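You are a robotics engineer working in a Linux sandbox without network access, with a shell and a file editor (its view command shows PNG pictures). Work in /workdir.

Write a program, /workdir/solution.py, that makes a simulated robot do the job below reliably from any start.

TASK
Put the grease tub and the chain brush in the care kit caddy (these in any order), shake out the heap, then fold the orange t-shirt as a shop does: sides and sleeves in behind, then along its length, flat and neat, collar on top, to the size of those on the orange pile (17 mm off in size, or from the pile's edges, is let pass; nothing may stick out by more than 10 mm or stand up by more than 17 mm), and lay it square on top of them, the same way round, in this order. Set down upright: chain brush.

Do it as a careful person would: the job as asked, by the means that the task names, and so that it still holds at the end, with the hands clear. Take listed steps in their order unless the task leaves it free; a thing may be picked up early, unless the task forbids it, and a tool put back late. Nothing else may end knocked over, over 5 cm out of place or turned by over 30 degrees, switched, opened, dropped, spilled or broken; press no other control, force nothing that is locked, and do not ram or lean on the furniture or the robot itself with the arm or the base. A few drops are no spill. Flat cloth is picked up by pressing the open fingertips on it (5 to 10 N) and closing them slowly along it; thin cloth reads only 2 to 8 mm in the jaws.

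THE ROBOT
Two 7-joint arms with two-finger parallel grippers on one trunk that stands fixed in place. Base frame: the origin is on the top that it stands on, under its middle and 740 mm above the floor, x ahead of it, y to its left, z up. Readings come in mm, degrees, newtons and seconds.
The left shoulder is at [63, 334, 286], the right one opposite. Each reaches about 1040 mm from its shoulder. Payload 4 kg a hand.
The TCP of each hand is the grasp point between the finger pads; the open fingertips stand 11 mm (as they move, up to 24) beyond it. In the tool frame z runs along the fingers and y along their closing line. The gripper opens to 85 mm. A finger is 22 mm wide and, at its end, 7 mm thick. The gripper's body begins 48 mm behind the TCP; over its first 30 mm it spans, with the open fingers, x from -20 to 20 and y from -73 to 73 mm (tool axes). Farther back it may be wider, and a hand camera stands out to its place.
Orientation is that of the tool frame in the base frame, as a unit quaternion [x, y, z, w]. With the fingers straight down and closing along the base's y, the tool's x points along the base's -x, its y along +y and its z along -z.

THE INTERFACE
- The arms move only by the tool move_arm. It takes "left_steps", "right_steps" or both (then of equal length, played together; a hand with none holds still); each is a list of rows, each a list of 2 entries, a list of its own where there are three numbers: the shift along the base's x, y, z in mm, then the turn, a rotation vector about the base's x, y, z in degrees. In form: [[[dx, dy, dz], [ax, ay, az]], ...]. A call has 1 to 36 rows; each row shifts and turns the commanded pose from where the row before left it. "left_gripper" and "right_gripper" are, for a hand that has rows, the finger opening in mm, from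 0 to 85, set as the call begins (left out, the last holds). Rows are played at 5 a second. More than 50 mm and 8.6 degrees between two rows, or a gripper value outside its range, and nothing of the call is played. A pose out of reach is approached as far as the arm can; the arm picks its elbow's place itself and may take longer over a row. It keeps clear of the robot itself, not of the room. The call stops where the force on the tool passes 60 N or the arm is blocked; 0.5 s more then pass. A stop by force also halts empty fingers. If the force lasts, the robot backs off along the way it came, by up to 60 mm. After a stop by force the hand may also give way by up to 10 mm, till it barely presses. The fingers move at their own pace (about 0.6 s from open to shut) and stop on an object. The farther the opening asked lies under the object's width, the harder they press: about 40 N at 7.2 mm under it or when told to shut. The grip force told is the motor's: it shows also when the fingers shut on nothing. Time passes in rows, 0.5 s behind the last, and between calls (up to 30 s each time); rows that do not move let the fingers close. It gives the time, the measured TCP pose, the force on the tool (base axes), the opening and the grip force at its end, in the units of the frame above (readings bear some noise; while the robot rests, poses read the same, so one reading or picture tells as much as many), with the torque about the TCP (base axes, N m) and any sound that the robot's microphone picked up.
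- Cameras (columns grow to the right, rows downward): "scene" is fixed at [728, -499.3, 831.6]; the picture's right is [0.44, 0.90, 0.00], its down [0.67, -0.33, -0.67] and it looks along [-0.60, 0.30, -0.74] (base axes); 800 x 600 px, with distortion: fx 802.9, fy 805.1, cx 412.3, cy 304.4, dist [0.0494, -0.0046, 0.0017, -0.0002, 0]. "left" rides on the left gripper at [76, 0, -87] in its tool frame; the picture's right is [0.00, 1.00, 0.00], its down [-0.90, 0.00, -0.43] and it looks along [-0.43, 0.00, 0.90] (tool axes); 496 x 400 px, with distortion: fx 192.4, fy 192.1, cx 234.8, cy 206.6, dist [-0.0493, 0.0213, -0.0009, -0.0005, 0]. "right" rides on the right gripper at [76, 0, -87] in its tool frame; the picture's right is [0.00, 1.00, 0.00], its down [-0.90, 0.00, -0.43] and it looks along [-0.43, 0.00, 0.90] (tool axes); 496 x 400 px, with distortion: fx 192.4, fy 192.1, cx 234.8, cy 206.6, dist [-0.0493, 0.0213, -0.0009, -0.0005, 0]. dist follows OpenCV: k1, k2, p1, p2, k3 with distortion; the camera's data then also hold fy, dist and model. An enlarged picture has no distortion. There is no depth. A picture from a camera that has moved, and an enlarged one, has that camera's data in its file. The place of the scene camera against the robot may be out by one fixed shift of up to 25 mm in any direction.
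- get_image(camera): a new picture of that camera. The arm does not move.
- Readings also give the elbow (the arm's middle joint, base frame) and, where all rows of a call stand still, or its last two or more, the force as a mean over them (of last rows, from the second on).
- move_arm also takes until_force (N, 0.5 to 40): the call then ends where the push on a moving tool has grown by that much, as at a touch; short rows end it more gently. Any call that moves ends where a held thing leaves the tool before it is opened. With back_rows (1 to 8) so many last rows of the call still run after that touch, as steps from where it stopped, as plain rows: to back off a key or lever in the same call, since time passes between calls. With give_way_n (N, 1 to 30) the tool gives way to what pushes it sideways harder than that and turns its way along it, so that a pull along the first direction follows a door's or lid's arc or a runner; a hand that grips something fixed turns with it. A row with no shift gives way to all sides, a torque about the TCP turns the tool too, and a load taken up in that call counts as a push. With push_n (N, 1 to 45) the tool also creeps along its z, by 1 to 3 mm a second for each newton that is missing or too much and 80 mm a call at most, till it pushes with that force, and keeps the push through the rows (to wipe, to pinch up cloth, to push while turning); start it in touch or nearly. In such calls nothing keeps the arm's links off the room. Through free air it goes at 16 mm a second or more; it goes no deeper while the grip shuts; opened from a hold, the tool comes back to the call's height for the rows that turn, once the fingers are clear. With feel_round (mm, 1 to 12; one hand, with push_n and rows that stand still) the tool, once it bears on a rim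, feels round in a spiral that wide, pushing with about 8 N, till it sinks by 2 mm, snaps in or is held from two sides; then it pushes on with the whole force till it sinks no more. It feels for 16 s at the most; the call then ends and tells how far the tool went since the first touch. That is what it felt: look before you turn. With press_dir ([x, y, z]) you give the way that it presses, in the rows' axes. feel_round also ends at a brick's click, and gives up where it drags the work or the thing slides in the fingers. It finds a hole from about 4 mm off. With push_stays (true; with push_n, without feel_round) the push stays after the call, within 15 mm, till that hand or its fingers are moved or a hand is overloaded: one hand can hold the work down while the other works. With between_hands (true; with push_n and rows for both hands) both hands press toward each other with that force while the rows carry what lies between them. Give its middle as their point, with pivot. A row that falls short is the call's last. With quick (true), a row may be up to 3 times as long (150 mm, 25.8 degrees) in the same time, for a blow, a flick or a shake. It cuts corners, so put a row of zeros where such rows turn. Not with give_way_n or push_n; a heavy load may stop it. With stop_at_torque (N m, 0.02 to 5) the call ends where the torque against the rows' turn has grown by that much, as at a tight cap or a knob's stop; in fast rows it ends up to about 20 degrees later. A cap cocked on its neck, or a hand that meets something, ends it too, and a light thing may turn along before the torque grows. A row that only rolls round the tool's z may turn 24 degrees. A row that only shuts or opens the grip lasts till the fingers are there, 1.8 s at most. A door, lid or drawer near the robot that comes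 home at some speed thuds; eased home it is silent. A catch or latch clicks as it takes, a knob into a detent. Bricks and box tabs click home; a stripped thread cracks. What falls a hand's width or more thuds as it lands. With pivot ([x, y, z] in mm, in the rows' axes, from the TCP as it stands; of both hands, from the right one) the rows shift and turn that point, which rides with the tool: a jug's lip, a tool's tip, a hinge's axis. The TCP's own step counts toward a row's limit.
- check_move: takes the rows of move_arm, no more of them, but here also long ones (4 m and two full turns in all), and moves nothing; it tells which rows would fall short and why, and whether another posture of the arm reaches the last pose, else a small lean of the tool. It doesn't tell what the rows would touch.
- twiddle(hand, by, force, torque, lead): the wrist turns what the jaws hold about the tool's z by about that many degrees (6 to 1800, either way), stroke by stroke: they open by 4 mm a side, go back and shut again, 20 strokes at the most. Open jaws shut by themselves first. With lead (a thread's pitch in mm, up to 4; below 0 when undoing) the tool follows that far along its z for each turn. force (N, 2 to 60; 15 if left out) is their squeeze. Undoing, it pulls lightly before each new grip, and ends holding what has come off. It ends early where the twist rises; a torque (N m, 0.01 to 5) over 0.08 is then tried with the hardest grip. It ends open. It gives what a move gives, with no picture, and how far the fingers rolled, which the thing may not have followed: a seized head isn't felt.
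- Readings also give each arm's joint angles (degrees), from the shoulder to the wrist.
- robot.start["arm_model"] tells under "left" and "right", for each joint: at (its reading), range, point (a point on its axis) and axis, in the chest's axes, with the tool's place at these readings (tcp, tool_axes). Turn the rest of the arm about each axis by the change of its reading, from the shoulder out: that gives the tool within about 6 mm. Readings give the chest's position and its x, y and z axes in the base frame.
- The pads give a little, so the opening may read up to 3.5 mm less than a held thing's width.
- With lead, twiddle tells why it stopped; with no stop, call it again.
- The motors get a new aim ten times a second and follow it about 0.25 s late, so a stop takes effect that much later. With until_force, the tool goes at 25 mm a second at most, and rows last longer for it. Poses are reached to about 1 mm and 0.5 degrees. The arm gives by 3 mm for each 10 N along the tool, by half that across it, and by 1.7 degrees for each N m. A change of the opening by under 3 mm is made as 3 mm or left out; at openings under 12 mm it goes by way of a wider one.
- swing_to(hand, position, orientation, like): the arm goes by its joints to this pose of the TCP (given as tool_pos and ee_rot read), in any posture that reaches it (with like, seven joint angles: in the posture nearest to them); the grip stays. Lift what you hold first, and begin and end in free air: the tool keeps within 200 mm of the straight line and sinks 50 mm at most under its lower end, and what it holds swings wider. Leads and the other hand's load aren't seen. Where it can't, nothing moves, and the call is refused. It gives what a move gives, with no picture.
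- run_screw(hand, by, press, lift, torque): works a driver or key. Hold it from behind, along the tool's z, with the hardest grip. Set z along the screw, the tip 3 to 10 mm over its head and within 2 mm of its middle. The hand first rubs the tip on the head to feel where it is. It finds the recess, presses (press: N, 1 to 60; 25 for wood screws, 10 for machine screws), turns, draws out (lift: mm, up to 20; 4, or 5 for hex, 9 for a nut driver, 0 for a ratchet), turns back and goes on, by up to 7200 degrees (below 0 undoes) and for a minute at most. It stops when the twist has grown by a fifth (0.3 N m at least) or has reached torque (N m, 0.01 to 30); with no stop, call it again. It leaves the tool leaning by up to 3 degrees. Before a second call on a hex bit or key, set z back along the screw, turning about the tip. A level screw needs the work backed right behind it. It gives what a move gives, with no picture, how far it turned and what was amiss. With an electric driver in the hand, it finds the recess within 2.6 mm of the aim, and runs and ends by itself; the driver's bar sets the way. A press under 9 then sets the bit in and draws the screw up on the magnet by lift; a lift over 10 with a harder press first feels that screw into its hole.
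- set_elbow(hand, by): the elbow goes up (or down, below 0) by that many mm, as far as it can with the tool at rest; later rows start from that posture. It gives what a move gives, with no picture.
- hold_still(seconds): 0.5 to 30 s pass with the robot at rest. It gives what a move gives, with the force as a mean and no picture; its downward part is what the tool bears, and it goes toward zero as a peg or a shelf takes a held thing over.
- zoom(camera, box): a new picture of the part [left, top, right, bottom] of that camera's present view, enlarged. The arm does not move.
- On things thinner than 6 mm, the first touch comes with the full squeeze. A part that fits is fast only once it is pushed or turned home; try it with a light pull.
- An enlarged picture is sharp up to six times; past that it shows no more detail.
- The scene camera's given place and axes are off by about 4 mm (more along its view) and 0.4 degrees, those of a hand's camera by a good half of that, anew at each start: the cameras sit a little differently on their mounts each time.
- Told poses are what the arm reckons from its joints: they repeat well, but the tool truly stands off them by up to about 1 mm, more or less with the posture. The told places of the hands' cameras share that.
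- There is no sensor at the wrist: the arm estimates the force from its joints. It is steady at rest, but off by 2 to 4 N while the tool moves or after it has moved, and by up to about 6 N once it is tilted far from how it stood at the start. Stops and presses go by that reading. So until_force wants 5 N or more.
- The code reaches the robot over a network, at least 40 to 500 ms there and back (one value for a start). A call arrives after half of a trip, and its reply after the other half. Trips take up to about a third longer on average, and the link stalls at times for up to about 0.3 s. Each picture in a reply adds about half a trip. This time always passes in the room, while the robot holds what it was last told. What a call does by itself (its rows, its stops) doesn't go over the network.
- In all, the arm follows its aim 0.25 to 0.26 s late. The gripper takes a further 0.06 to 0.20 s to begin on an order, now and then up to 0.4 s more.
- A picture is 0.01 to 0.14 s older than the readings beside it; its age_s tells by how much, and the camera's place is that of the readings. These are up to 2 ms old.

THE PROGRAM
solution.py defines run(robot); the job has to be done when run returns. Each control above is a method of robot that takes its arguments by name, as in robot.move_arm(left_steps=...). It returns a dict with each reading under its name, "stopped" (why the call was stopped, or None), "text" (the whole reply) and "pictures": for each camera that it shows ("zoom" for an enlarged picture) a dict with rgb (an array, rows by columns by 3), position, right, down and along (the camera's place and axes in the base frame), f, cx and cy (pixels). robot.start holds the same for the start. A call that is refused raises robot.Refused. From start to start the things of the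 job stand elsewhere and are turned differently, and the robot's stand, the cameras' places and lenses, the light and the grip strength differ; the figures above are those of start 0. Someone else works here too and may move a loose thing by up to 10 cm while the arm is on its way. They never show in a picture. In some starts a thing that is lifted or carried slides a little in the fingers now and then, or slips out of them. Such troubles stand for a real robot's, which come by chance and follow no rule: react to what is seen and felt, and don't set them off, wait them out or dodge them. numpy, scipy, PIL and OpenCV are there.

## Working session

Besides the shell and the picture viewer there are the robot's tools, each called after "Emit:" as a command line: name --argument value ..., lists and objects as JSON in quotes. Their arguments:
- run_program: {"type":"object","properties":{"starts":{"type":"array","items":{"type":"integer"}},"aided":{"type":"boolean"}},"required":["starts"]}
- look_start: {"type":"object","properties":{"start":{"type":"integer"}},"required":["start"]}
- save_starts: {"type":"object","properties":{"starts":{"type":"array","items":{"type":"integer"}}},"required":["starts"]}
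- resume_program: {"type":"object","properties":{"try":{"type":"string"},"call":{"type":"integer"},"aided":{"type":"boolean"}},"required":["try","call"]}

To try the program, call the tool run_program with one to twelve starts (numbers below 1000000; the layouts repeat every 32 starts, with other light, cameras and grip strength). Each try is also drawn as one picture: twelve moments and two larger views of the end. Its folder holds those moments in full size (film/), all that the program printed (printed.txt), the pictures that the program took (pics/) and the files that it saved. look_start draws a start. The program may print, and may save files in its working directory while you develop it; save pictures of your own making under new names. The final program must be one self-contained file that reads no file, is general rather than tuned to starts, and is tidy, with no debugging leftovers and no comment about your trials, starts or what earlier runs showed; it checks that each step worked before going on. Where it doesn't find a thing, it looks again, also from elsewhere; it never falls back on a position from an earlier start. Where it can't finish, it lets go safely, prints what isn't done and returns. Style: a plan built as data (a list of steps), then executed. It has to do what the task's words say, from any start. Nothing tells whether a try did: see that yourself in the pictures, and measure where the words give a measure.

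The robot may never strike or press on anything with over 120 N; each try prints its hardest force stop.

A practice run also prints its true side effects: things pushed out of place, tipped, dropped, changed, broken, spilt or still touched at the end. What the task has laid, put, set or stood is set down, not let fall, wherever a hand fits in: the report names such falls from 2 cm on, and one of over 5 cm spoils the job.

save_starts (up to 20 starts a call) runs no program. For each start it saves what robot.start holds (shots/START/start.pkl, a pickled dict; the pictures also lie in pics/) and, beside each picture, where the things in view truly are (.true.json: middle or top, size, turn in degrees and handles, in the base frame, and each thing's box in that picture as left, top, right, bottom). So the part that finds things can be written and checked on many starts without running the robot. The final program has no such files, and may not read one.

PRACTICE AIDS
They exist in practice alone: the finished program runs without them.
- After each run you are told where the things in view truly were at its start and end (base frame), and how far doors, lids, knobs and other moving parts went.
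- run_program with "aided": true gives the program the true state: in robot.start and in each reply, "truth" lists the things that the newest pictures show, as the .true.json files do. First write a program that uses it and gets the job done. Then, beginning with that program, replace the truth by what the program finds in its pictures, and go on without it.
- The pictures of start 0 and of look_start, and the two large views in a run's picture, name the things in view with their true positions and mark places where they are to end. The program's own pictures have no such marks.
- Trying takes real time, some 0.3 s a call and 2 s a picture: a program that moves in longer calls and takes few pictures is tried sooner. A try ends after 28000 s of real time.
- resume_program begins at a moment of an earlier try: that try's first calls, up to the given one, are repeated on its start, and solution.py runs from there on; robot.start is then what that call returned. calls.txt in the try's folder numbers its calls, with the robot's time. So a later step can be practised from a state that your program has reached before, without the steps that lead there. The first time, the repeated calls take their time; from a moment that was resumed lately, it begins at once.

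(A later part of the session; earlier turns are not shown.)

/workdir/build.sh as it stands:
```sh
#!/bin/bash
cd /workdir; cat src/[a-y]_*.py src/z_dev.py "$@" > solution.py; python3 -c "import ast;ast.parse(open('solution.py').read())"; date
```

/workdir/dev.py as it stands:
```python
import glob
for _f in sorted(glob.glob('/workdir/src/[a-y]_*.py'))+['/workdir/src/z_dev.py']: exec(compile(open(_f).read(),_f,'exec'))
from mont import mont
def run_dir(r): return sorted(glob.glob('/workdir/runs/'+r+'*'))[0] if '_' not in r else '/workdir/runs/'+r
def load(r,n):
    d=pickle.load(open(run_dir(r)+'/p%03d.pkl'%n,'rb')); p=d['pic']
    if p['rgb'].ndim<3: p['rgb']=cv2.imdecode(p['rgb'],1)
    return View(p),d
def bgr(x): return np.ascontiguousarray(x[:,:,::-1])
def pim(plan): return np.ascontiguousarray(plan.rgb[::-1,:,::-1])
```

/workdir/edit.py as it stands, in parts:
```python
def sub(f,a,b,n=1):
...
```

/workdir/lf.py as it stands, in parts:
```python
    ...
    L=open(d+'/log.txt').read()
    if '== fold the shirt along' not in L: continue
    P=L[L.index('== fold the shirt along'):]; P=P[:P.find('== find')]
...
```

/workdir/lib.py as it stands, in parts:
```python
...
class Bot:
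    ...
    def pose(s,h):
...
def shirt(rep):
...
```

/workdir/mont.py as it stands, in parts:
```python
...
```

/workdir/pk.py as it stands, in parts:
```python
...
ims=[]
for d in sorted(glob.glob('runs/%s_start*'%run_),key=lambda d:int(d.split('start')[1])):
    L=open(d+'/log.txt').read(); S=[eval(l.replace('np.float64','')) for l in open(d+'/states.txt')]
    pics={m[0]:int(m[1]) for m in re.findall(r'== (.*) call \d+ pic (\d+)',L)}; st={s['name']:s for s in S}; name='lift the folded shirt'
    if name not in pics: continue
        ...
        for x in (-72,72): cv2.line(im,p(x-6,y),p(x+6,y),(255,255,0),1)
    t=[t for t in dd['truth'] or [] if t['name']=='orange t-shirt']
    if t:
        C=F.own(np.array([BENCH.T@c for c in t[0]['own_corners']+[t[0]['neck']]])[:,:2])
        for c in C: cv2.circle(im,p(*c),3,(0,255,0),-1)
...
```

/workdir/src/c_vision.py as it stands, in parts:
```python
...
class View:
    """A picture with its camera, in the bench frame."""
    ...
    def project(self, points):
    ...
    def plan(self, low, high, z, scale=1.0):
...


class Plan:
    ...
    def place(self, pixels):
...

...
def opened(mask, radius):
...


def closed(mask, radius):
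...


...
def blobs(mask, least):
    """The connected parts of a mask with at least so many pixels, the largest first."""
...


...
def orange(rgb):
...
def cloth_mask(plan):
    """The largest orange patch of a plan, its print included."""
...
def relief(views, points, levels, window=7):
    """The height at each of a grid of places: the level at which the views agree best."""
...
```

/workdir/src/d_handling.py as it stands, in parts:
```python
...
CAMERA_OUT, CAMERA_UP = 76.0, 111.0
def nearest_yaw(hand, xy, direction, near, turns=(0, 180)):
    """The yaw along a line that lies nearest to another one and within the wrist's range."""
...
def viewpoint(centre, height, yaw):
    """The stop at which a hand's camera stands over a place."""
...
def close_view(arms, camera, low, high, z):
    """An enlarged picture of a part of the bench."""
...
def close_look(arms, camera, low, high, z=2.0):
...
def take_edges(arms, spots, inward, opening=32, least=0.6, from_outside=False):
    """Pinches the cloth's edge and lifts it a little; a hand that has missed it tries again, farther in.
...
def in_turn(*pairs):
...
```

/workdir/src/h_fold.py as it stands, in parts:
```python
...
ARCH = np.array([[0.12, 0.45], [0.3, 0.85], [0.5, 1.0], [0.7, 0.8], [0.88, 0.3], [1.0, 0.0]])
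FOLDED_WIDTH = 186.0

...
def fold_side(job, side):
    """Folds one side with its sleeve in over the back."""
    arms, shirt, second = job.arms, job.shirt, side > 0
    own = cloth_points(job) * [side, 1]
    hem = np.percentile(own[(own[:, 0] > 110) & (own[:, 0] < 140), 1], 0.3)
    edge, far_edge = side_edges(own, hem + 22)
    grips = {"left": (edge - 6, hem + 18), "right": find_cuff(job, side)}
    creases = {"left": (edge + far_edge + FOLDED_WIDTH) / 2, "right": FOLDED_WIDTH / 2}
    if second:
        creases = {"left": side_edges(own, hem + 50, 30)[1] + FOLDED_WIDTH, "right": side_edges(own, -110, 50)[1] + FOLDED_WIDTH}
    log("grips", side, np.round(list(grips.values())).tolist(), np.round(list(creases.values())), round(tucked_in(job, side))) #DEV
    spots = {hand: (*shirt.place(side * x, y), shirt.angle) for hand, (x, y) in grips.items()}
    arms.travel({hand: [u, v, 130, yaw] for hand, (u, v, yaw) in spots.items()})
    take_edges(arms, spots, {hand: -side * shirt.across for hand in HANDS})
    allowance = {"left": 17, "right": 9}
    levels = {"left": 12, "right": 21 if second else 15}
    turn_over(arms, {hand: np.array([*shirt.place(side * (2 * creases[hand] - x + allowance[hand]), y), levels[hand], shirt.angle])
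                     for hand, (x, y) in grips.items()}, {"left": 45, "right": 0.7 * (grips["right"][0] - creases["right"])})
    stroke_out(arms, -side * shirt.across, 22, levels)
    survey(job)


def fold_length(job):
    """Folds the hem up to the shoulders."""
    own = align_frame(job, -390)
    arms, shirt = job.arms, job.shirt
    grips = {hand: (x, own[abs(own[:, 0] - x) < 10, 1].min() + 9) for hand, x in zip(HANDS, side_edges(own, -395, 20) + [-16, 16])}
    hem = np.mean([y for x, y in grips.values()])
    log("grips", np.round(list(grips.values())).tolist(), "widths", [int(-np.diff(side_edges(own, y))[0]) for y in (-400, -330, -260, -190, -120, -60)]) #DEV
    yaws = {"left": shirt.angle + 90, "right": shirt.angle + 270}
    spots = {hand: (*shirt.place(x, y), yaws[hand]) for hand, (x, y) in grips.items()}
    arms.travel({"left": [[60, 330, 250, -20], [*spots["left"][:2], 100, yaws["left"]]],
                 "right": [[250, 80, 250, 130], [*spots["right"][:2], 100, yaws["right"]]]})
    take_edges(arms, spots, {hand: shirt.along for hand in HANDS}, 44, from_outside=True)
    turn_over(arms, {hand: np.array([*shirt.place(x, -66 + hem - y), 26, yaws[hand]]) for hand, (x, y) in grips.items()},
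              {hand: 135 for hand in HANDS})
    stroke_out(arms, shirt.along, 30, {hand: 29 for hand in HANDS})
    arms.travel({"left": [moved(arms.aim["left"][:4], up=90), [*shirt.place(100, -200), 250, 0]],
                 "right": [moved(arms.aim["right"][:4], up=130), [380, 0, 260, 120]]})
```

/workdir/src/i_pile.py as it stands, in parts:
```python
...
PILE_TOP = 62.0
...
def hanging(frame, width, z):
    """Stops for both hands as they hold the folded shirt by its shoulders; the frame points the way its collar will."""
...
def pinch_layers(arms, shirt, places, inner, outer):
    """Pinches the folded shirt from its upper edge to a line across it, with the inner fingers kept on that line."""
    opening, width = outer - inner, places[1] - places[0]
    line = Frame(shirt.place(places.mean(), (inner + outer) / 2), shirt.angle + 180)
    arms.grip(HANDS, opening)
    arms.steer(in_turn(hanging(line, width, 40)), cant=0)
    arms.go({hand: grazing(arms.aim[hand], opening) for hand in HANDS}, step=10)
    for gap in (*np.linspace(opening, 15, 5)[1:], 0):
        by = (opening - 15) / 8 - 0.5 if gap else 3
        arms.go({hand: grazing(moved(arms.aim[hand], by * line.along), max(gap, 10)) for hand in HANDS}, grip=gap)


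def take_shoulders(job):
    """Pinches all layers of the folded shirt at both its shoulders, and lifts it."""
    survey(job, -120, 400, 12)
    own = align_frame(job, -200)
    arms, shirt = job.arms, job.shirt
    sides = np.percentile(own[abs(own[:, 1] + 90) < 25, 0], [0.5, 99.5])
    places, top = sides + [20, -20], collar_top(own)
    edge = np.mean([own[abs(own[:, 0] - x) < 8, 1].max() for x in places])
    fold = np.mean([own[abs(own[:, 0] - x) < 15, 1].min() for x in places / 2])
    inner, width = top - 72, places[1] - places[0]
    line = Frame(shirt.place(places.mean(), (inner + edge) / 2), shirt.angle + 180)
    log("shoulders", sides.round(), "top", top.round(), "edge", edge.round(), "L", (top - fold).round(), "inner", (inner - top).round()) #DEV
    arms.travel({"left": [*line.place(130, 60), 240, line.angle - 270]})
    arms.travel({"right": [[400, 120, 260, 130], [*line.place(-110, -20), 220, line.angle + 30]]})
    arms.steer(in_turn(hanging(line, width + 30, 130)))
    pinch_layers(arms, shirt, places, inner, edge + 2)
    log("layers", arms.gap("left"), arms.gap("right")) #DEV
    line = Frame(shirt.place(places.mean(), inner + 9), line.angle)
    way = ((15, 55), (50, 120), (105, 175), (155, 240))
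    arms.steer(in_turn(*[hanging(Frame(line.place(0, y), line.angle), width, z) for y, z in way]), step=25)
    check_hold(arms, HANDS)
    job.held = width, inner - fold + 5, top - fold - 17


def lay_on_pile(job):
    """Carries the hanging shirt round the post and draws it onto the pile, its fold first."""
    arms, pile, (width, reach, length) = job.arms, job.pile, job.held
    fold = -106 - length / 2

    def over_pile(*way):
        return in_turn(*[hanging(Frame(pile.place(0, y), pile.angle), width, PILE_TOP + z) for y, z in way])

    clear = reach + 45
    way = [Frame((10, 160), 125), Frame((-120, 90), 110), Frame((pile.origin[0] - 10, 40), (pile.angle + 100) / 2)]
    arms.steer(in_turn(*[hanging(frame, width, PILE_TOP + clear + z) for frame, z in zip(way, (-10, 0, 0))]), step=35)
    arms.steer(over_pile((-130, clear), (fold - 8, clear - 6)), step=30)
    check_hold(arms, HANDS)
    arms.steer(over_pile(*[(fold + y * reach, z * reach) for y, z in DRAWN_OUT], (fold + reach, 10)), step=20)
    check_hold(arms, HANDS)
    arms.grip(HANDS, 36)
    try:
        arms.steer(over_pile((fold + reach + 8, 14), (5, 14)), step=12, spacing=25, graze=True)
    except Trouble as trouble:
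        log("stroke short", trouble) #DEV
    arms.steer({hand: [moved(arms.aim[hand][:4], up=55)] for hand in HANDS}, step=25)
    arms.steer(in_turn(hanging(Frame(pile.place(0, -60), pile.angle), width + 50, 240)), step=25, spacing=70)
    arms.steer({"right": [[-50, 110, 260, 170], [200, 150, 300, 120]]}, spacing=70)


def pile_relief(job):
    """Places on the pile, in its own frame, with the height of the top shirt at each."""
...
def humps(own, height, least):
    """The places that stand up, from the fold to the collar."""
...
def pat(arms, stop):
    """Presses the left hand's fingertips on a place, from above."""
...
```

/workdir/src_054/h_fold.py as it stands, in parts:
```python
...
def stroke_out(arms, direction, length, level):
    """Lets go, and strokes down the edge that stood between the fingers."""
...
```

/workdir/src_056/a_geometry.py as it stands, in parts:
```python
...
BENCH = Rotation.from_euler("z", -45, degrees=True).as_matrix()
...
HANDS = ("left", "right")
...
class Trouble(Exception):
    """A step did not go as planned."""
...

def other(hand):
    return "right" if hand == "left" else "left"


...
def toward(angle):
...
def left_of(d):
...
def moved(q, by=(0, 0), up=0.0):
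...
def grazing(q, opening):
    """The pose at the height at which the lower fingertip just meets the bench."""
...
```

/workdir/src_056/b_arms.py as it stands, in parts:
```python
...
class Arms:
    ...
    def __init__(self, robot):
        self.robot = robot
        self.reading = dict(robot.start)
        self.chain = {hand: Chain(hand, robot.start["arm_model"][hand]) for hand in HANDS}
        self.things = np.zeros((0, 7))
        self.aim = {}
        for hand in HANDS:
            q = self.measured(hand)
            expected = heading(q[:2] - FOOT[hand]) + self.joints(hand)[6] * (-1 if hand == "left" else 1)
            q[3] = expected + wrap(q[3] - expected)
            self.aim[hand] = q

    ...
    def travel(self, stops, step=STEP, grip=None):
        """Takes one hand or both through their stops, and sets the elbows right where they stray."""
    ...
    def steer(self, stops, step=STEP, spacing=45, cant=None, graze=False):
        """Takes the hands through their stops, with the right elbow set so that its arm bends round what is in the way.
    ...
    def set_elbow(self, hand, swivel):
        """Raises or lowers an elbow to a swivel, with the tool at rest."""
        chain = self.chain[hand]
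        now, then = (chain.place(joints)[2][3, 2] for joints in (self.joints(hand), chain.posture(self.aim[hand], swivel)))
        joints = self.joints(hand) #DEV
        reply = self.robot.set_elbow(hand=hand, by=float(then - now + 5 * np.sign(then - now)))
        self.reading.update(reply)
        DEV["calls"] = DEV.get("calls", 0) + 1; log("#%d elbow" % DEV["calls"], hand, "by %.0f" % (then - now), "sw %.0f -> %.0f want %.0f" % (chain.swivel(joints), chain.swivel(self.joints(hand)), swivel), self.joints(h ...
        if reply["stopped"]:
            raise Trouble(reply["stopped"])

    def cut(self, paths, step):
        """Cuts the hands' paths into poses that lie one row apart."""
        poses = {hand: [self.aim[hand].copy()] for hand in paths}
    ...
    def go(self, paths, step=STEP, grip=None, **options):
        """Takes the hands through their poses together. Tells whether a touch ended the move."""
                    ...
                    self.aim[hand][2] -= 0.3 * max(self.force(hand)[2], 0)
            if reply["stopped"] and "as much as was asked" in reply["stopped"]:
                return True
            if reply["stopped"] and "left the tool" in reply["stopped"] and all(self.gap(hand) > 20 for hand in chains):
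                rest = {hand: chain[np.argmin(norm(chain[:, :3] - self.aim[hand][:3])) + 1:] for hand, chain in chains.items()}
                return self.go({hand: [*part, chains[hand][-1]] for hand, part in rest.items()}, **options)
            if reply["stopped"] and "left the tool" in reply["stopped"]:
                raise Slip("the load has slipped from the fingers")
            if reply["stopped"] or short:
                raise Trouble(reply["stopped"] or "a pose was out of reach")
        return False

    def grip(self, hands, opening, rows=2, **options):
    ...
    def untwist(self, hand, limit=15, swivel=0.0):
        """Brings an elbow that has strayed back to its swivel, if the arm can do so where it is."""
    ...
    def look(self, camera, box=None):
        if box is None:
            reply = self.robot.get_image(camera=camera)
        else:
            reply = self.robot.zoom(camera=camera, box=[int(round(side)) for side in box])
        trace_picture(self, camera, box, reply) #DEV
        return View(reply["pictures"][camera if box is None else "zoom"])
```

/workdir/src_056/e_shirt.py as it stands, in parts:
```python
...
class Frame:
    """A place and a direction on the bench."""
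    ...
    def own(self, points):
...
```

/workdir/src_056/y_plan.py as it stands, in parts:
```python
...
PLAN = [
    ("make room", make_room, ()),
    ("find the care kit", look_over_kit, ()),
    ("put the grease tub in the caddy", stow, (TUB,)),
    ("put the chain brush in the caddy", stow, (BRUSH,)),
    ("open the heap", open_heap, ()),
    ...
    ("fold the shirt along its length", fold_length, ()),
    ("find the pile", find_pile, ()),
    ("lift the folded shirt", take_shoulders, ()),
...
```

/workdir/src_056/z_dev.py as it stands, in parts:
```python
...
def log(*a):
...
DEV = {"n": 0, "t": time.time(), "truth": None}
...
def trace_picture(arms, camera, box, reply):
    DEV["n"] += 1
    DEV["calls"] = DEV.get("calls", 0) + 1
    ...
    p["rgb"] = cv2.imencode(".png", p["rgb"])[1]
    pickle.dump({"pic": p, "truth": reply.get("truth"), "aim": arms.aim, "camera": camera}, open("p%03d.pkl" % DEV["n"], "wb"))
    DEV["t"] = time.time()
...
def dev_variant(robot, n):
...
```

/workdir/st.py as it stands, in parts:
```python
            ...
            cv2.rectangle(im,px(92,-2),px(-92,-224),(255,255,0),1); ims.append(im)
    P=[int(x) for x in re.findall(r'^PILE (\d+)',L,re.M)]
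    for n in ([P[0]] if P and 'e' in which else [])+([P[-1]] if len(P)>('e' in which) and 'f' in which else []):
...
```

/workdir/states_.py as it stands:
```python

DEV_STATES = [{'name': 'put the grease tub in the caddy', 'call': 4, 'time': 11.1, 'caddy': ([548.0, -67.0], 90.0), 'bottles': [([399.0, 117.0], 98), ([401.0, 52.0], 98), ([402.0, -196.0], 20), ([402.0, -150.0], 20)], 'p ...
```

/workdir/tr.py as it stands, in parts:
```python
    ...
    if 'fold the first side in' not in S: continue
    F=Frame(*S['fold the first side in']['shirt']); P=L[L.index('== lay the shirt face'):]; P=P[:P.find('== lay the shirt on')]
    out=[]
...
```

View /workdir/v/a.png

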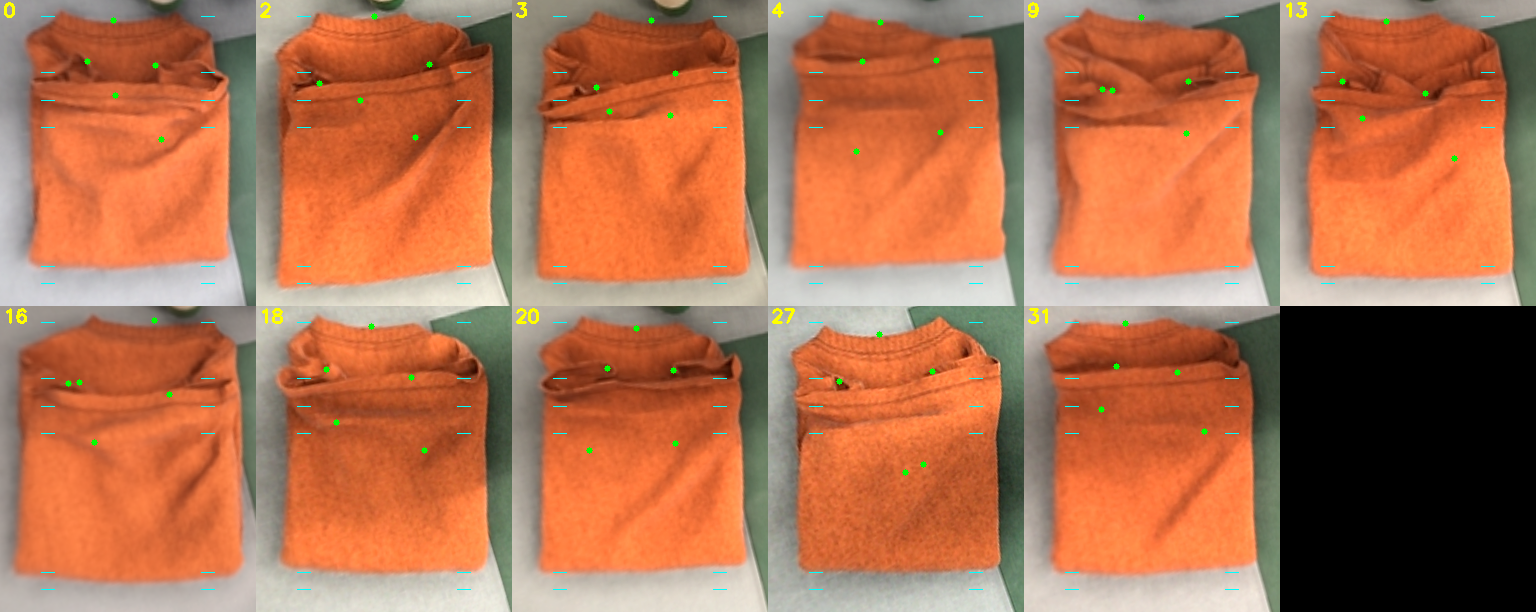

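```bash
cd /workdir && cat > lf2.py <<'E'
from dev import *
import sys,re
for d in sorted(glob.glob('runs/%s_start*'%sys.argv[1]),key=lambda d:int(d.split('start')[1])):
    L=open(d+'/log.txt').read(); S=[eval(l.replace('np.float64','')) for l in open(d+'/states.txt')]
    pics={m[0]:int(m[1]) for m in re.findall(r'== (.*) call \d+ pic (\d+)',L)}; st={s['name']:s for s in S}; name='lift the folded shirt'
    if name not in pics: continue
    F=Frame(*st[name]['shirt']); out=[]
    for n in (pics['fold the shirt along its length'],pics[name]+2):
        t=[t for m in (n,n-1) for t in load(d[5:],m)[1]['truth'] or [] if t['name']=='orange t-shirt'][0]
        C=F.own(np.array([BENCH.T@c for c in t['own_corners']+[t['neck']]])[:,:2]).round().astype(int); out.append('n%3d,%3d h%4d,%4d %4d,%4d'%(*C[4],*C[0],*C[1]))
    seg=L[L.index('== fold the shirt along'):L.index('== find the pile')] if '== find the pile' in L else ''
    g=re.findall(r'#\d+ ([lr]) +\d+ r.*?\[(.*?)\].*gap ([\d.]+)',seg); k=[i for i,x in enumerate(g) if float(x[2])<12]
    print(d[-7:],*out,'|',re.search(r'grips (.*) widths',seg)[1].replace('.0',''),[g[i][2] for i in k[-2:]],[g[i][1].split(', ',4)[4] for i in k[:2]],re.search(r' L [\d.]+',L)[0],'u%d'%F.origin[0])
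E
python3 lf2.py 057
```

```text
_start0 n  7, -5 h -16,-424   31,-420 n 24, -4 h -18, -40   44, -43 | [[74, -426], [-71, -427]] ['2.9', '2.9'] ['-18, -5', '0, 4']  L 224.0 u332
_start2 n -4, -4 h -27,-424   37,-417 n  4,  6 h -46, -37   54, -54 | [[77, -434], [-78, -435]] ['1.9', '2.2'] ['-13, -3', '0, 0']  L 237.0 u375
_start3 n-12, -6 h -30,-422   33,-416 n -7, -1 h -29, -49   41, -62 | [[78, -427], [-76, -436]] ['2.3', '3.2'] ['-18, 0', '0, 4']  L 238.0 u337
_start4 n  6, -9 h -21,-429   33,-432 n 19, -5 h -33, -37   34, -41 | [[77, -431], [-74, -435]] ['2.5', '3.6'] ['-18, -4', '0, 0']  L 223.0 u376
_start9 n  6, -3 h -25,-413   37,-408 n 16,  6 h -30, -49   47, -61 | [[73, -419], [-75, -416]] ['2.0', '3.3'] ['-13, -3', '-12, -3']  L 232.0 u355
start13 n 24, -6 h -15,-418   52,-426 n 30,  4 h -10, -58   65, -54 | [[77, -422], [-70, -423]] ['2.1', '2.4'] ['-11, -7', '2, 4']  L 234.0 u363
start16 n-23,  2 h -34,-407   49,-417 n-16,  3 h -32, -63   50, -55 | [[82, -418], [-78, -427]] ['2.4', '2.4'] ['-18, 4', '-1, 8']  L 232.0 u337
start18 n 10, -6 h -21,-417   42,-422 n 15,  0 h -22, -45   54, -39 | [[76, -428], [-75, -427]] ['3.2', '5.6'] ['-11, -6', '0, 1']  L 225.0 u403
start20 n  0, -8 h -28,-428   33,-433 n  7, -1 h -28, -38   32, -37 | [[75, -429], [-76, -428]] ['3.2', '4.0'] ['-11, -6', '0, 1']  L 224.0 u380
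start27 n  9, -9 h -33,-415   38,-405 n 20, -9 h -30, -41   54, -53 | [[74, -415], [-75, -418]] ['2.7', '3.1'] ['-13, -3', '2, 4']  L 224.0 u434
start31 n 17, -5 h -18,-425   33,-423 n 31,  3 h -17, -39   38, -36 | [[74, -423], [-71, -423]] ['3.6', '4.1'] ['-16, -9', '2, 4']  L 225.0 u363
```

```bash
cd /workdir && cat > fin.py <<'E'
"fin.py RUN [scale]: outline of the laid shirt against the true pile, before and after the pats"
from dev import *
import sys,re
run_=sys.argv[1]; sc=float(sys.argv[2]) if len(sys.argv)>2 else 1.0
def truth(r,n,f):
    for m in range(n,0,-1):
        ts=[t for t in load(r,m)[1]['truth'] or [] if f(t)]
        if ts: return max(ts,key=lambda t:t['centre'][2])
ims=[]
for d in sorted(glob.glob('runs/%s_start*'%run_),key=lambda d:int(d.split('start')[1])):
    r=d[5:]; L=open(d+'/log.txt').read(); P=[int(x) for x in re.findall(r'^PILE (\d+)',L,re.M)]
    if not P: print(r,*re.findall('TROUBLE.*',L)); continue
    out=[]
    for n in (P[0],P[-1]):
        t=truth(r,n,lambda t:t['name'].startswith('folded')); F=Frame((BENCH.T@t['centre'])[:2],135+t['yaw']); vs=[load(r,n+k)[0] for k in (0,2,4)]
        X,Y=np.meshgrid(np.arange(125,-125,-1.),np.arange(140,-140,-1.)); G=F.place(X,Y); H=relief(vs,G,np.arange(58,124,1.5)); Z=np.maximum(ndimage.gaussian_filter(H,3),70)
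        def ortho(v):
            px=v.project(np.dstack([G,Z])).astype(np.float32); return cv2.remap(cv2.GaussianBlur(v.rgb,(0,0),0.4),px[...,0],px[...,1],cv2.INTER_LINEAR)
        im=ortho(vs[0]); col=ndimage.binary_fill_holes(closed(orange(im),9))
        m=blobs(opened(ndimage.binary_fill_holes(col&((H>73)|(Y>50)&(abs(X)<45)&(H>64))),4),100)[0]
        xs=[np.median(f(np.where(m,X,np.nan)[60:220],1)) for f in (np.nanmin,np.nanmax)]; fold=np.nanmedian(np.nanmin(np.where(m,Y,np.nan)[:,65:185],0))
        s=truth(r,n+4,lambda t:t['name']=='orange t-shirt'); C=F.own(np.array([BENCH.T@c for c in s['own_corners']+[s['neck']]])[:,:2])
        out.append('x %4d..%3d (%4d..%3d) y %4d(%4d)..%3d len %d top %d med %d neck %3d,%3d hem %3d %3d'%(*xs,X[m].min(),X[m].max(),fold,Y[m].min(),Y[m].max(),Y[m].max()-Y[m].min(),s['top_z']-62,np.median(H[m])-62,*C[4],C[0,1],C[1,1]))
    print(r[9:].rjust(3),re.findall(r' L \d+',L)[-1],re.findall(r'layers (.*)',L)[-1],out[0][out[0].index('y '):out[0].index(' med')],'->',out[1])
    im=bgr(im); im=np.clip(im*200./np.median(im[...,2][m]),0,255).astype(np.uint8)
    for c in cv2.findContours(m.astype(np.uint8),cv2.RETR_LIST,cv2.CHAIN_APPROX_NONE)[0]: im[c[::4,0,1],c[::4,0,0]]=(255,255,0)
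    cv2.rectangle(im,(30,25),(219,254),(255,255,255),1); im=cv2.resize(im,None,fx=1/sc,fy=1/sc,interpolation=cv2.INTER_AREA); cv2.putText(im,r[9:],(3,16),0,0.6,(0,255,255),2); ims.append(im)
n=6; ims+=[ims[0]*0]*(-len(ims)%n)
cv2.imwrite('v/a.png',np.vstack([np.hstack(ims[i:i+n]) for i in range(0,len(ims),n)]))
E
python3 fin.py 057 2>&1 | grep -v Warn; grep -h widths runs/057*/log.txt | sed 's/.*widths//' | tr '\n' ' '
```

```text
057_start0 TROUBLE a pose was out of reach
  2  L 237 5.5 6.7 y -103(-104)..113 len 217 top 45 -> x  -92.. 96 ( -98..101) y -104(-107)..113 len 220 top 40 med 27 neck  -4, 93 hem  85  75
  3  L 238 6.7 4.9 y  -87( -93)..129 len 222 top 47 -> x  -91.. 98 ( -92.. 99) y  -89( -96)..130 len 226 top 33 med 27 neck   4,120 hem  73  71
  4  L 223 6.5 7.2 y -101(-115).. 94 len 209 top 45 -> x  -92.. 92 (-103.. 95) y -104(-121).. 94 len 215 top 33 med 24 neck  -4, 84 hem  69  77
  9  L 232 7.6 7.6 y -104(-106)..104 len 210 top 47 -> x  -84.. 96 ( -86.. 99) y -107(-109)..108 len 217 top 37 med 23 neck -15,106 hem  75  68
 13  L 234 6.6 6.6 y -121(-123).. 97 len 220 top 41 -> x  -89.. 86 ( -91.. 96) y -126(-128).. 94 len 222 top 32 med 24 neck -27, 90 hem  47  49
 16  L 232 6.9 7.5 y  -89( -93)..118 len 211 top 42 -> x  -91..107 ( -94..125) y  -91( -94)..119 len 213 top 42 med 18 neck  31,102 hem  67  87
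 18  L 225 9.2 8.8 y -105(-109)..115 len 224 top 52 -> x  -93.. 91 ( -96.. 95) y -109(-111)..113 len 224 top 32 med 21 neck -20,102 hem  78  77
 20  L 224 8.1 8.8 y -106(-107).. 93 len 200 top 47 -> x  -87.. 88 ( -89.. 94) y  -87(-108).. 96 len 204 top 33 med 20 neck  -6, 91 hem  89  84
057_start21 TROUBLE the load has slipped from the fingers
 27  L 224 7.1 7.5 y -105(-108)..101 len 209 top 54 -> x  -85.. 91 ( -91.. 96) y  -97(-106).. 92 len 198 top 35 med 26 neck -13, 75 hem  77  50
 31  L 225 7.6 8.4 y -109(-111)..101 len 212 top 47 -> x  -86.. 87 ( -92.. 93) y  -88(-107).. 95 len 202 top 35 med 26 neck -30, 90 hem  73  75
 [177, 178, 177, 174, 173, 168]  [179, 171, 169, 171, 173, 173]  [189, 202, 202, 200, 202, 200]  [183, 184, 181, 180, 176, 175]  [186, 185, 185, 183, 183, 181]  [182, 183, 183, 181, 179, 171]  [180, 182, 180, 171, 180, 181]  [186, 191, 191, 188, 187, 182]  [176, 179, 174, 171, 173, 172]  [182, 185, 183, 179, 173, 167]  [180, 178, 175, 176, 176, 180] 
```

View /workdir/v/a.png

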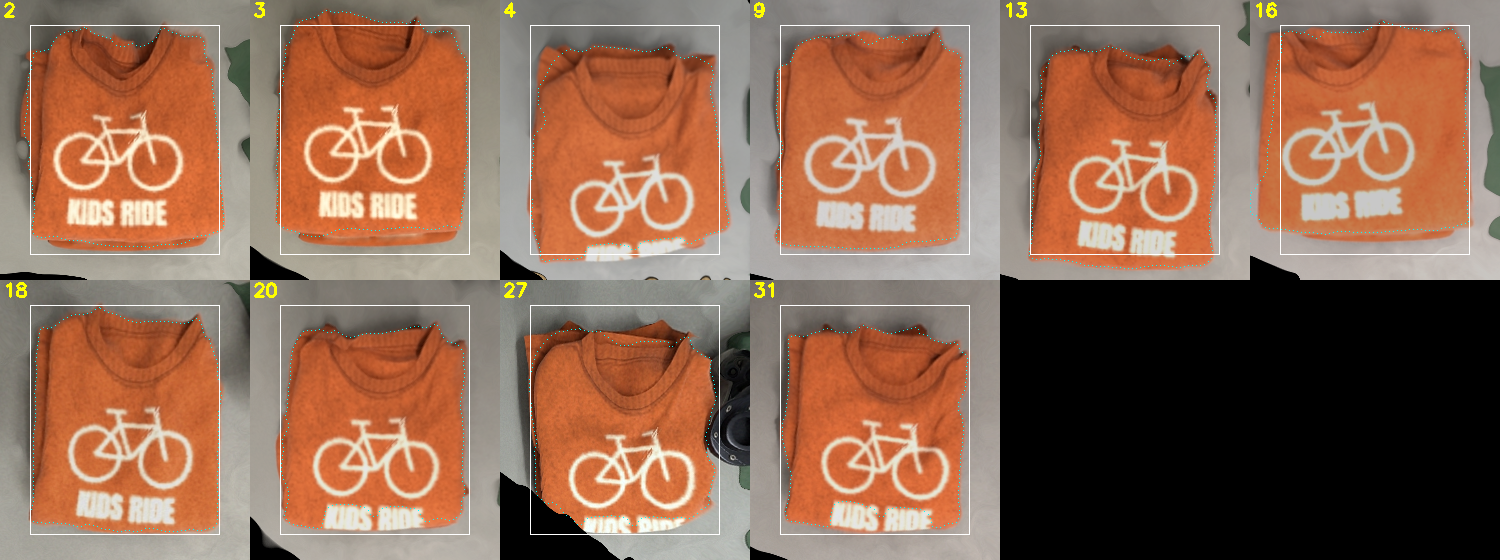

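```bash
cd /workdir && cat > pm.py <<'E'
from dev import *
import sys,re
def truth(r,n,f):
    for m in range(n,0,-1):
        ts=[t for t in load(r,m)[1]['truth'] or [] if f(t)]
        if ts: return max(ts,key=lambda t:t['centre'][2])
for d in sorted(glob.glob('runs/%s_start*'%sys.argv[1]),key=lambda d:int(d.split('start')[1])):
    r=d[5:]; L=open(d+'/log.txt').read(); P=[int(x) for x in re.findall(r'^PILE (\d+)',L,re.M)]
    if not P: continue
    S=[eval(l.replace('np.float64','')) for l in open(d+'/states.txt')]; st={s['name']:s for s in S}; pics={m[0]:int(m[1]) for m in re.findall(r'== (.*) call \d+ pic (\d+)',L)}
    Fs=[]
    for n in (pics['lift the folded shirt'],P[0],P[-1]):
        t=truth(r,n,lambda t:t['name'].startswith('folded')); Fs.append(Frame((BENCH.T@t['centre'])[:2],135+t['yaw']))
    mine=Frame(*st['lift the folded shirt']['pile'])
    seg=L[L.index('== lay the shirt on'):L.index('== pat')]
    g=re.findall(r'#\d+ ([lr]) +(\d+) r.*?\[(.*?)\] e([\d.]+) F \[(.*?)\] gap ([\d.]+)',seg); k=[i for i,x in enumerate(g) if float(x[5])>25][0]
    f=lambda x:'%s y%d z%d l%s F%s'%(x[0],mine.own(eval(x[2])[:2])[1],eval(x[2])[2],eval(x[2])[4:],x[4].split()[-1])
    print(r[9:],'at',Fs[0].origin.round(),round(Fs[0].angle),'mine',Fs[0].own(mine.origin).round(),round(mine.angle-Fs[0].angle,1),'moved',Fs[0].own(Fs[1].origin).round(),Fs[0].own(Fs[2].origin).round(),'|',*[f(x)+';' for x in g[k-2:k]+g[k+2:k+4]])
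E
python3 pm.py 057
```

```text
2 at [-250.   30.] 65 mine [  3. 108.] 1.3 moved [-0.  4.] [-0.  4.] | l y-46 z72 l(4, 7) F4; r y-46 z74 l(-17, -5) F7; l y6 z82 l(9, 15) F-1; r y6 z77 l(-12, -4) F-1;
3 at [-315.   13.] 90 mine [  2. 110.] 1.0 moved [0. 1.] [0. 1.] | l y-46 z74 l(0, 0) F3; r y-45 z75 l(-23, -7) F7; l y5 z72 l(0, 0) F1; r y5 z77 l(-24, 0) F0;
4 at [-250.  -83.] 92 mine [  1. 105.] 1.1 moved [-0.  1.] [-0.  1.] | l y-53 z72 l(0, -1) F3; r y-54 z75 l(-16, -27) F9; l y6 z71 l(0, 0) F1; r y6 z80 l(-21, -12) F0;
9 at [-317.    3.] 74 mine [  3. 107.] 0.6 moved [-0.  2.] [-0.  2.] | l y-50 z73 l(0, 0) F3; r y-50 z74 l(-27, -15) F8; l y5 z73 l(4, 0) F-1; r y6 z80 l(-23, -6) F2;
13 at [-274.  -45.] 75 mine [  3. 102.] 1.0 moved [1. 3.] [1. 3.] | l y-49 z73 l(0, 0) F6; r y-48 z74 l(-21, -22) F9; l y7 z71 l(0, 0) F1; r y5 z85 l(-21, -22) F0;
16 at [-285.   12.] 81 mine [  1. 115.] 0.1 moved [1. 4.] [1. 4.] | l y-48 z74 l(0, 0) F10; r y-49 z75 l(-16, -9) F4; l y7 z75 l(3, 1) F3; r y6 z76 l(-13, 0) F0;
18 at [-235.  -27.] 65 mine [  0. 107.] 0.5 moved [0. 5.] [-1.  5.] | l y-54 z75 l(0, -1) F7; r y-53 z74 l(-15, -26) F6; l y6 z75 l(4, 7) F-1; r y5 z86 l(-15, -26) F0;
20 at [-286.   -2.] 101 mine [ -0. 105.] 0.6 moved [0. 0.] [0. 0.] | l y-54 z75 l(0, -1) F6; r y-54 z75 l(-23, -6) F6; l y6 z73 l(0, 0) F-2; r y5 z78 l(-23, -6) F1;
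27 at [-177.  -38.] 86 mine [  3. 107.] 0.9 moved [0. 0.] [-1.  0.] | l y-54 z74 l(0, -1) F7; r y-54 z73 l(-8, -29) F8; l y7 z73 l(2, 3) F2; r y5 z82 l(-12, -21) F0;
31 at [-293.   -4.] 80 mine [  2. 103.] 0.6 moved [0. 0.] [0. 0.] | l y-54 z74 l(0, -1) F6; r y-53 z74 l(-21, -22) F5; l y-19 z72 l(0, 0) F0; r y-17 z85 l(-26, -15) F-1;
```

```bash
cd /workdir && cat > pp.py <<'E'
from dev import *
import sys,re
def truth(r,n,f):
    for m in range(n,0,-1):
        ts=[t for t in load(r,m)[1]['truth'] or [] if f(t)]
        if ts: return max(ts,key=lambda t:t['centre'][2])
R=[];ims=[]
for d in sorted(glob.glob('runs/05[3457]_start*')):
    r=d[5:]; L=open(d+'/log.txt').read(); pics={m[0]:int(m[1]) for m in re.findall(r'== (.*) call \d+ pic (\d+)',L)}
    m=re.search(r'pic (\d+) left zoom.*\npile \[ *(\S+) +(\S+) *\] (\S+)',L)
    if not m: continue
    n=int(m[1]); t=truth(r,n,lambda t:t['name'].startswith('folded')); F=Frame((BENCH.T@t['centre'])[:2],135+t['yaw']); mine=Frame((float(m[2]),float(m[3])),float(m[4]))
    v=load(r,n)[0]; c=mine.place(0,-110); plan=v.plan(c-150,c+150,62); own=mine.own(plan.grid)
    inside=(abs(own[...,0])<80)&(own[...,1]<-55)&(own[...,1]>-195)
    blue=cv2.GaussianBlur(plan.rgb[...,2],(0,0),0.6).astype(float); lo,hi=np.percentile(blue[inside],[30,97]); w=np.clip((blue-lo)/(hi-lo)*2-0.5,0,1)*inside
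    p=(plan.grid*w[...,None]).sum((0,1))/w.sum()
    R.append([*F.own(p),*F.own(mine.origin),mine.angle-F.angle,*F.own(v.eye[:2])])
    if len(ims)<4:
        X,Y=np.meshgrid(np.arange(125,-125,-.7),np.arange(140,-140,-.7)); px=v.project(np.dstack([F.place(X,Y),58+0*X])).astype(np.float32); im=bgr(cv2.remap(v.rgb,px[...,0],px[...,1],cv2.INTER_LINEAR)); cv2.rectangle(im,(43,36),(313,363),(255,255,255),1); ims.append(im)
R=np.array(R); print(len(R),R.mean(0).round(1),R.std(0).round(1)); print(t); cv2.imwrite('v/a.png',np.hstack(ims)); print(R[:,1].round(),R[:,3].round())
E
python3 pp.py
```

```text
38 [  1.2 -42.2   1.7 107.9   0.7  13.5 -30.2] [ 1.5  2.8  1.5  2.7  0.3  7.  11.6]
{'name': 'folded orange t-shirt', 'centre': [-222.0, 226.0, 52.0], 'size': [189.0, 229.0, 21.0], 'yaw': -61.0, 'tilt': 0, 'foot_top_z': [42.0, 62.0]}
[-42. -40. -40. -36. -44. -42. -46. -39. -45. -41. -42. -40. -43. -41.
 -44. -41. -40. -41. -43. -41. -47. -44. -41. -39. -41. -46. -41. -42.
 -48. -36. -43. -42. -46. -44. -39. -47. -45. -42.] [108. 109. 110. 114. 107. 108. 105. 110. 105. 109. 108. 110. 107. 110.
 106. 109. 109. 110. 108. 109. 103. 107. 110. 112. 109. 105. 109. 108.
 102. 114. 107. 108. 105. 106. 110. 103. 105. 108.]
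```

View /workdir/v/a.png

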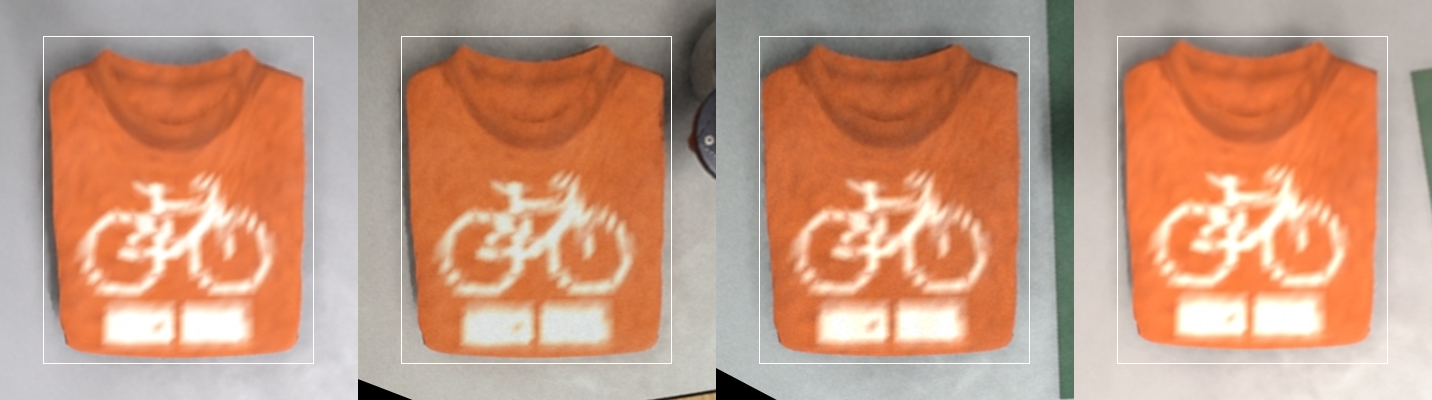

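```bash
cd /workdir && cp -r src src_057 && python3 - <<'E'
from edit import *
f='b_arms.py'
sub(f,'''        self.things = np.zeros((0, 7))
''','''        self.things = np.zeros((0, 7))
        self.camera_error = {"left": np.zeros(2), "right": np.zeros(2)}
''')
sub(f,'''        return View(reply["pictures"][camera if box is None else "zoom"])
''','''        view = View(reply["pictures"][camera if box is None else "zoom"])
        if camera in HANDS:
            view.eye[:2] -= Frame((0, 0), self.aim[camera][3]).place(*self.camera_error[camera])
        return view
''')
sub('z_dev.py','"camera": camera}','"camera": camera, "error": arms.camera_error.get(camera)}')
f='h_fold.py'
sub(f,'FOLDED_WIDTH = 186.0','FOLDED_WIDTH, FOLDED_LENGTH = 186.0, 241.0')
sub(f,'''    take_edges(arms, spots, {hand: -side * shirt.across for hand in HANDS})
    allowance = {"left": 17, "right": 9}
''','''    take_edges(arms, spots, {hand: -side * shirt.across for hand in HANDS}, least=1.2, from_outside=DEV["still"])
    allowance = {"left": 14, "right": 9} if DEV["still"] else {"left": 17, "right": 11}
''')
sub(f,'-66 + hem - y','-118 + hem - y')
sub(f,'''    stroke_out(arms, shirt.along, 30''','''    arms.go(arms.plan({hand: [moved(arms.aim[hand][:4], 2 * spare_length(job, hand) * shirt.along)] for hand in HANDS}), step=10)
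    stroke_out(arms, shirt.along, 30''')
sub(f,'def fold_length(job):','''def spare_length(job, hand):
    """By how much the shirt is still too long on the side on which a hand holds its hem."""
    centre = job.shirt.place(0, -240)
    plan = job.arms.look(hand).plan(centre - 130, centre + 130, 20)
    own = job.shirt.own(plan.grid[opened(orange(plan.rgb) & plan.seen, 2)]) * [1 if hand == "left" else -1, 1]
    fold = np.median([own[abs(own[:, 0] - x) < 4, 1].min(initial=-230) for x in range(30, 75, 5)])
    log("fold", hand, fold.round()) #DEV
    return np.clip(6 - fold - FOLDED_LENGTH, 0, 22)


def fold_length(job):''')
s=open('src/'+f).read()
s+='''

def calibrate_camera(job):
    """Looks at the shirt twice from one place, with the hand turned half round: what differs is the camera's own error."""
    arms, centre, seen = job.arms, job.shirt.place(0, -115), []
    arms.camera_error["left"] = np.zeros(2)
    for yaw in (90, -90):
        arms.travel({"left": [*(centre - CAMERA_OUT * toward(yaw)), 420 - CAMERA_UP, yaw]})
        plan = close_look(arms, "left", centre - 165, centre + 165, 15)
        seen.append(plan.grid[cloth_mask(plan)].mean(0))
    arms.camera_error["left"] = np.clip(Frame(seen[1], 90).own(seen[0]) / 2, -8, 8)
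    log("camera error", arms.camera_error["left"].round(1)) #DEV
'''
open('src/'+f,'w').write(s)
sub('y_plan.py','    ("find the pile"','    ("check the hand\'s camera", calibrate_camera, ()),\n    ("find the pile"')
f='i_pile.py'
sub(f,'inner, width = top - 72,','inner, width = edge - 82,')
sub(f,'np.linspace(opening, 15, 5)[1:]','np.linspace(opening, 15, 6)[1:]')
sub(f,'(opening - 15) / 8 - 0.5','(opening - 15) / 10 - 0.5')
cut(f,'    try:\n        arms.steer(over_pile((fold + reach + 8','    arms.steer(in_turn(hanging(Frame(pile.place(0, -60)','''    with contextlib.suppress(OutOfReach):
        arms.steer(over_pile((fold + reach + 8, 14), (5, 14)), step=12, spacing=25, graze=True)
    with contextlib.suppress(OutOfReach):
        arms.steer({hand: [moved(arms.aim[hand][:4], -10 * pile.along, 50)] for hand in HANDS}, step=25)
''')
sub('a_geometry.py','def other(hand)','''class OutOfReach(Trouble):
    """An arm has fallen short of a pose."""


def other(hand)''')
sub('b_arms.py','''            if reply["stopped"] or short:
                raise Trouble(reply["stopped"] or "a pose was out of reach")
''','''            if reply["stopped"]:
                raise Trouble(reply["stopped"])
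            if short:
                raise OutOfReach("a pose was out of reach")
''')
s=open('dev.py').read()
s=s.replace("    return View(p),d","    v=View(p)\n    if d.get('error') is not None: v.eye[:2]-=Frame((0,0),d['aim'][d['camera']][3]).place(*d['error'])\n    return v,d")
open('dev.py','w').write(s)
E
cat > ex28.py <<'E'


def top_outline(views, own, grid, height):
    z = PILE_TOP + np.maximum(ndimage.gaussian_filter(height, 3), 8)
    pixels = views[0].project(np.dstack([grid, z])).astype(np.float32)
    colour = ndimage.binary_fill_holes(closed(orange(cv2.remap(views[0].rgb, pixels[..., 0], pixels[..., 1], cv2.INTER_LINEAR)), 9))
    neck = (own[..., 1] > -58) & (abs(own[..., 0]) < 45)
    return blobs(opened(ndimage.binary_fill_holes(colour & (height > np.where(neck, 2, 11))), 4), 100)[0]
def measure(job):
    arms, centre, yaw = job.arms, job.pile.place(0, -112), -120
    views = []
    for side in (0, -1, 1):
        arms.travel({"left": viewpoint(centre + side * 70 * left_of(toward(yaw)), 410, yaw)}, grip=60)
        arms.untwist("left")
        views.append(close_view(arms, "left", centre - 150, centre + 150, 80))
    log("PILE", DEV["n"] - 4)
    own = np.stack(np.meshgrid(np.arange(-120, 120.0), np.arange(-250, 35.0)), -1); grid = job.pile.place(own[..., 0], own[..., 1])
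    height = relief(views, grid, PILE_TOP + np.arange(-4, 62, 1.5)) - PILE_TOP
    return own[top_outline(views, own, grid, height)]
def tug(job, x, y, sense, by):
    arms, pile = job.arms, job.pile
    spot, out = pile.place(x, y - sense * 9), sense * pile.along
    yaw = nearest_yaw("left", spot, pile.angle + 90, -190)
    arms.travel({"left": [*spot, PILE_TOP + 70, yaw]}, grip=38)
    low = arms.plan({"left": [[*spot, PILE_TOP + 5, yaw]]}, 38, cant=0)["left"][-1]
    arms.go({"left": [moved(low, up=60), moved(grazing(low, 38), up=PILE_TOP + 5)]}, step=13)
    for gap in (28, 18, 0):
        arms.go({"left": moved(arms.aim["left"], -5 * out)}, grip=gap)
    with contextlib.suppress(Slip):
        arms.go({"left": [moved(arms.aim["left"], up=8), moved(arms.aim["left"], by * out, 8)]}, step=6)
    arms.grip(["left"], 26)
    arms.go({"left": [moved(arms.aim["left"], 18 * out, 4), moved(arms.aim["left"], 18 * out, 60)]}, step=12)
def tug_test(job):
    own = measure(job)
    if DEV["fold"]:
        tug(job, 0, np.median([own[abs(own[:, 0] - x) < 2, 1].min() for x in range(-20, 21, 5)]), -1, 12)
    else:
        for x in (-68, 68):
            tug(job, x, own[abs(own[:, 0] - x) < 8, 1].max(), 1, 12)
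    measure(job)
_run = run
def run(robot):
    v = dev_variant(robot, 4); DEV["still"] = v % 2; DEV["fold"] = v // 2; log("variant", v)
    PLAN[:] = [p for p in PLAN if p[1] is not stow]
    PLAN[-1] = ("pat", pat_once, ())
    PLAN.append(("tug", tug_test, ()))
    _run(robot)
def pat_once(job):
    for hump in humps(*pile_relief(job), 30):
        spot = job.pile.place(*hump)
        pat(job.arms, [*spot, PILE_TOP + 9, nearest_yaw("left", spot, job.pile.angle, -130)])
E
./build.sh ex28.py
```

```text
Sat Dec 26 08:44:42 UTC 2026
```

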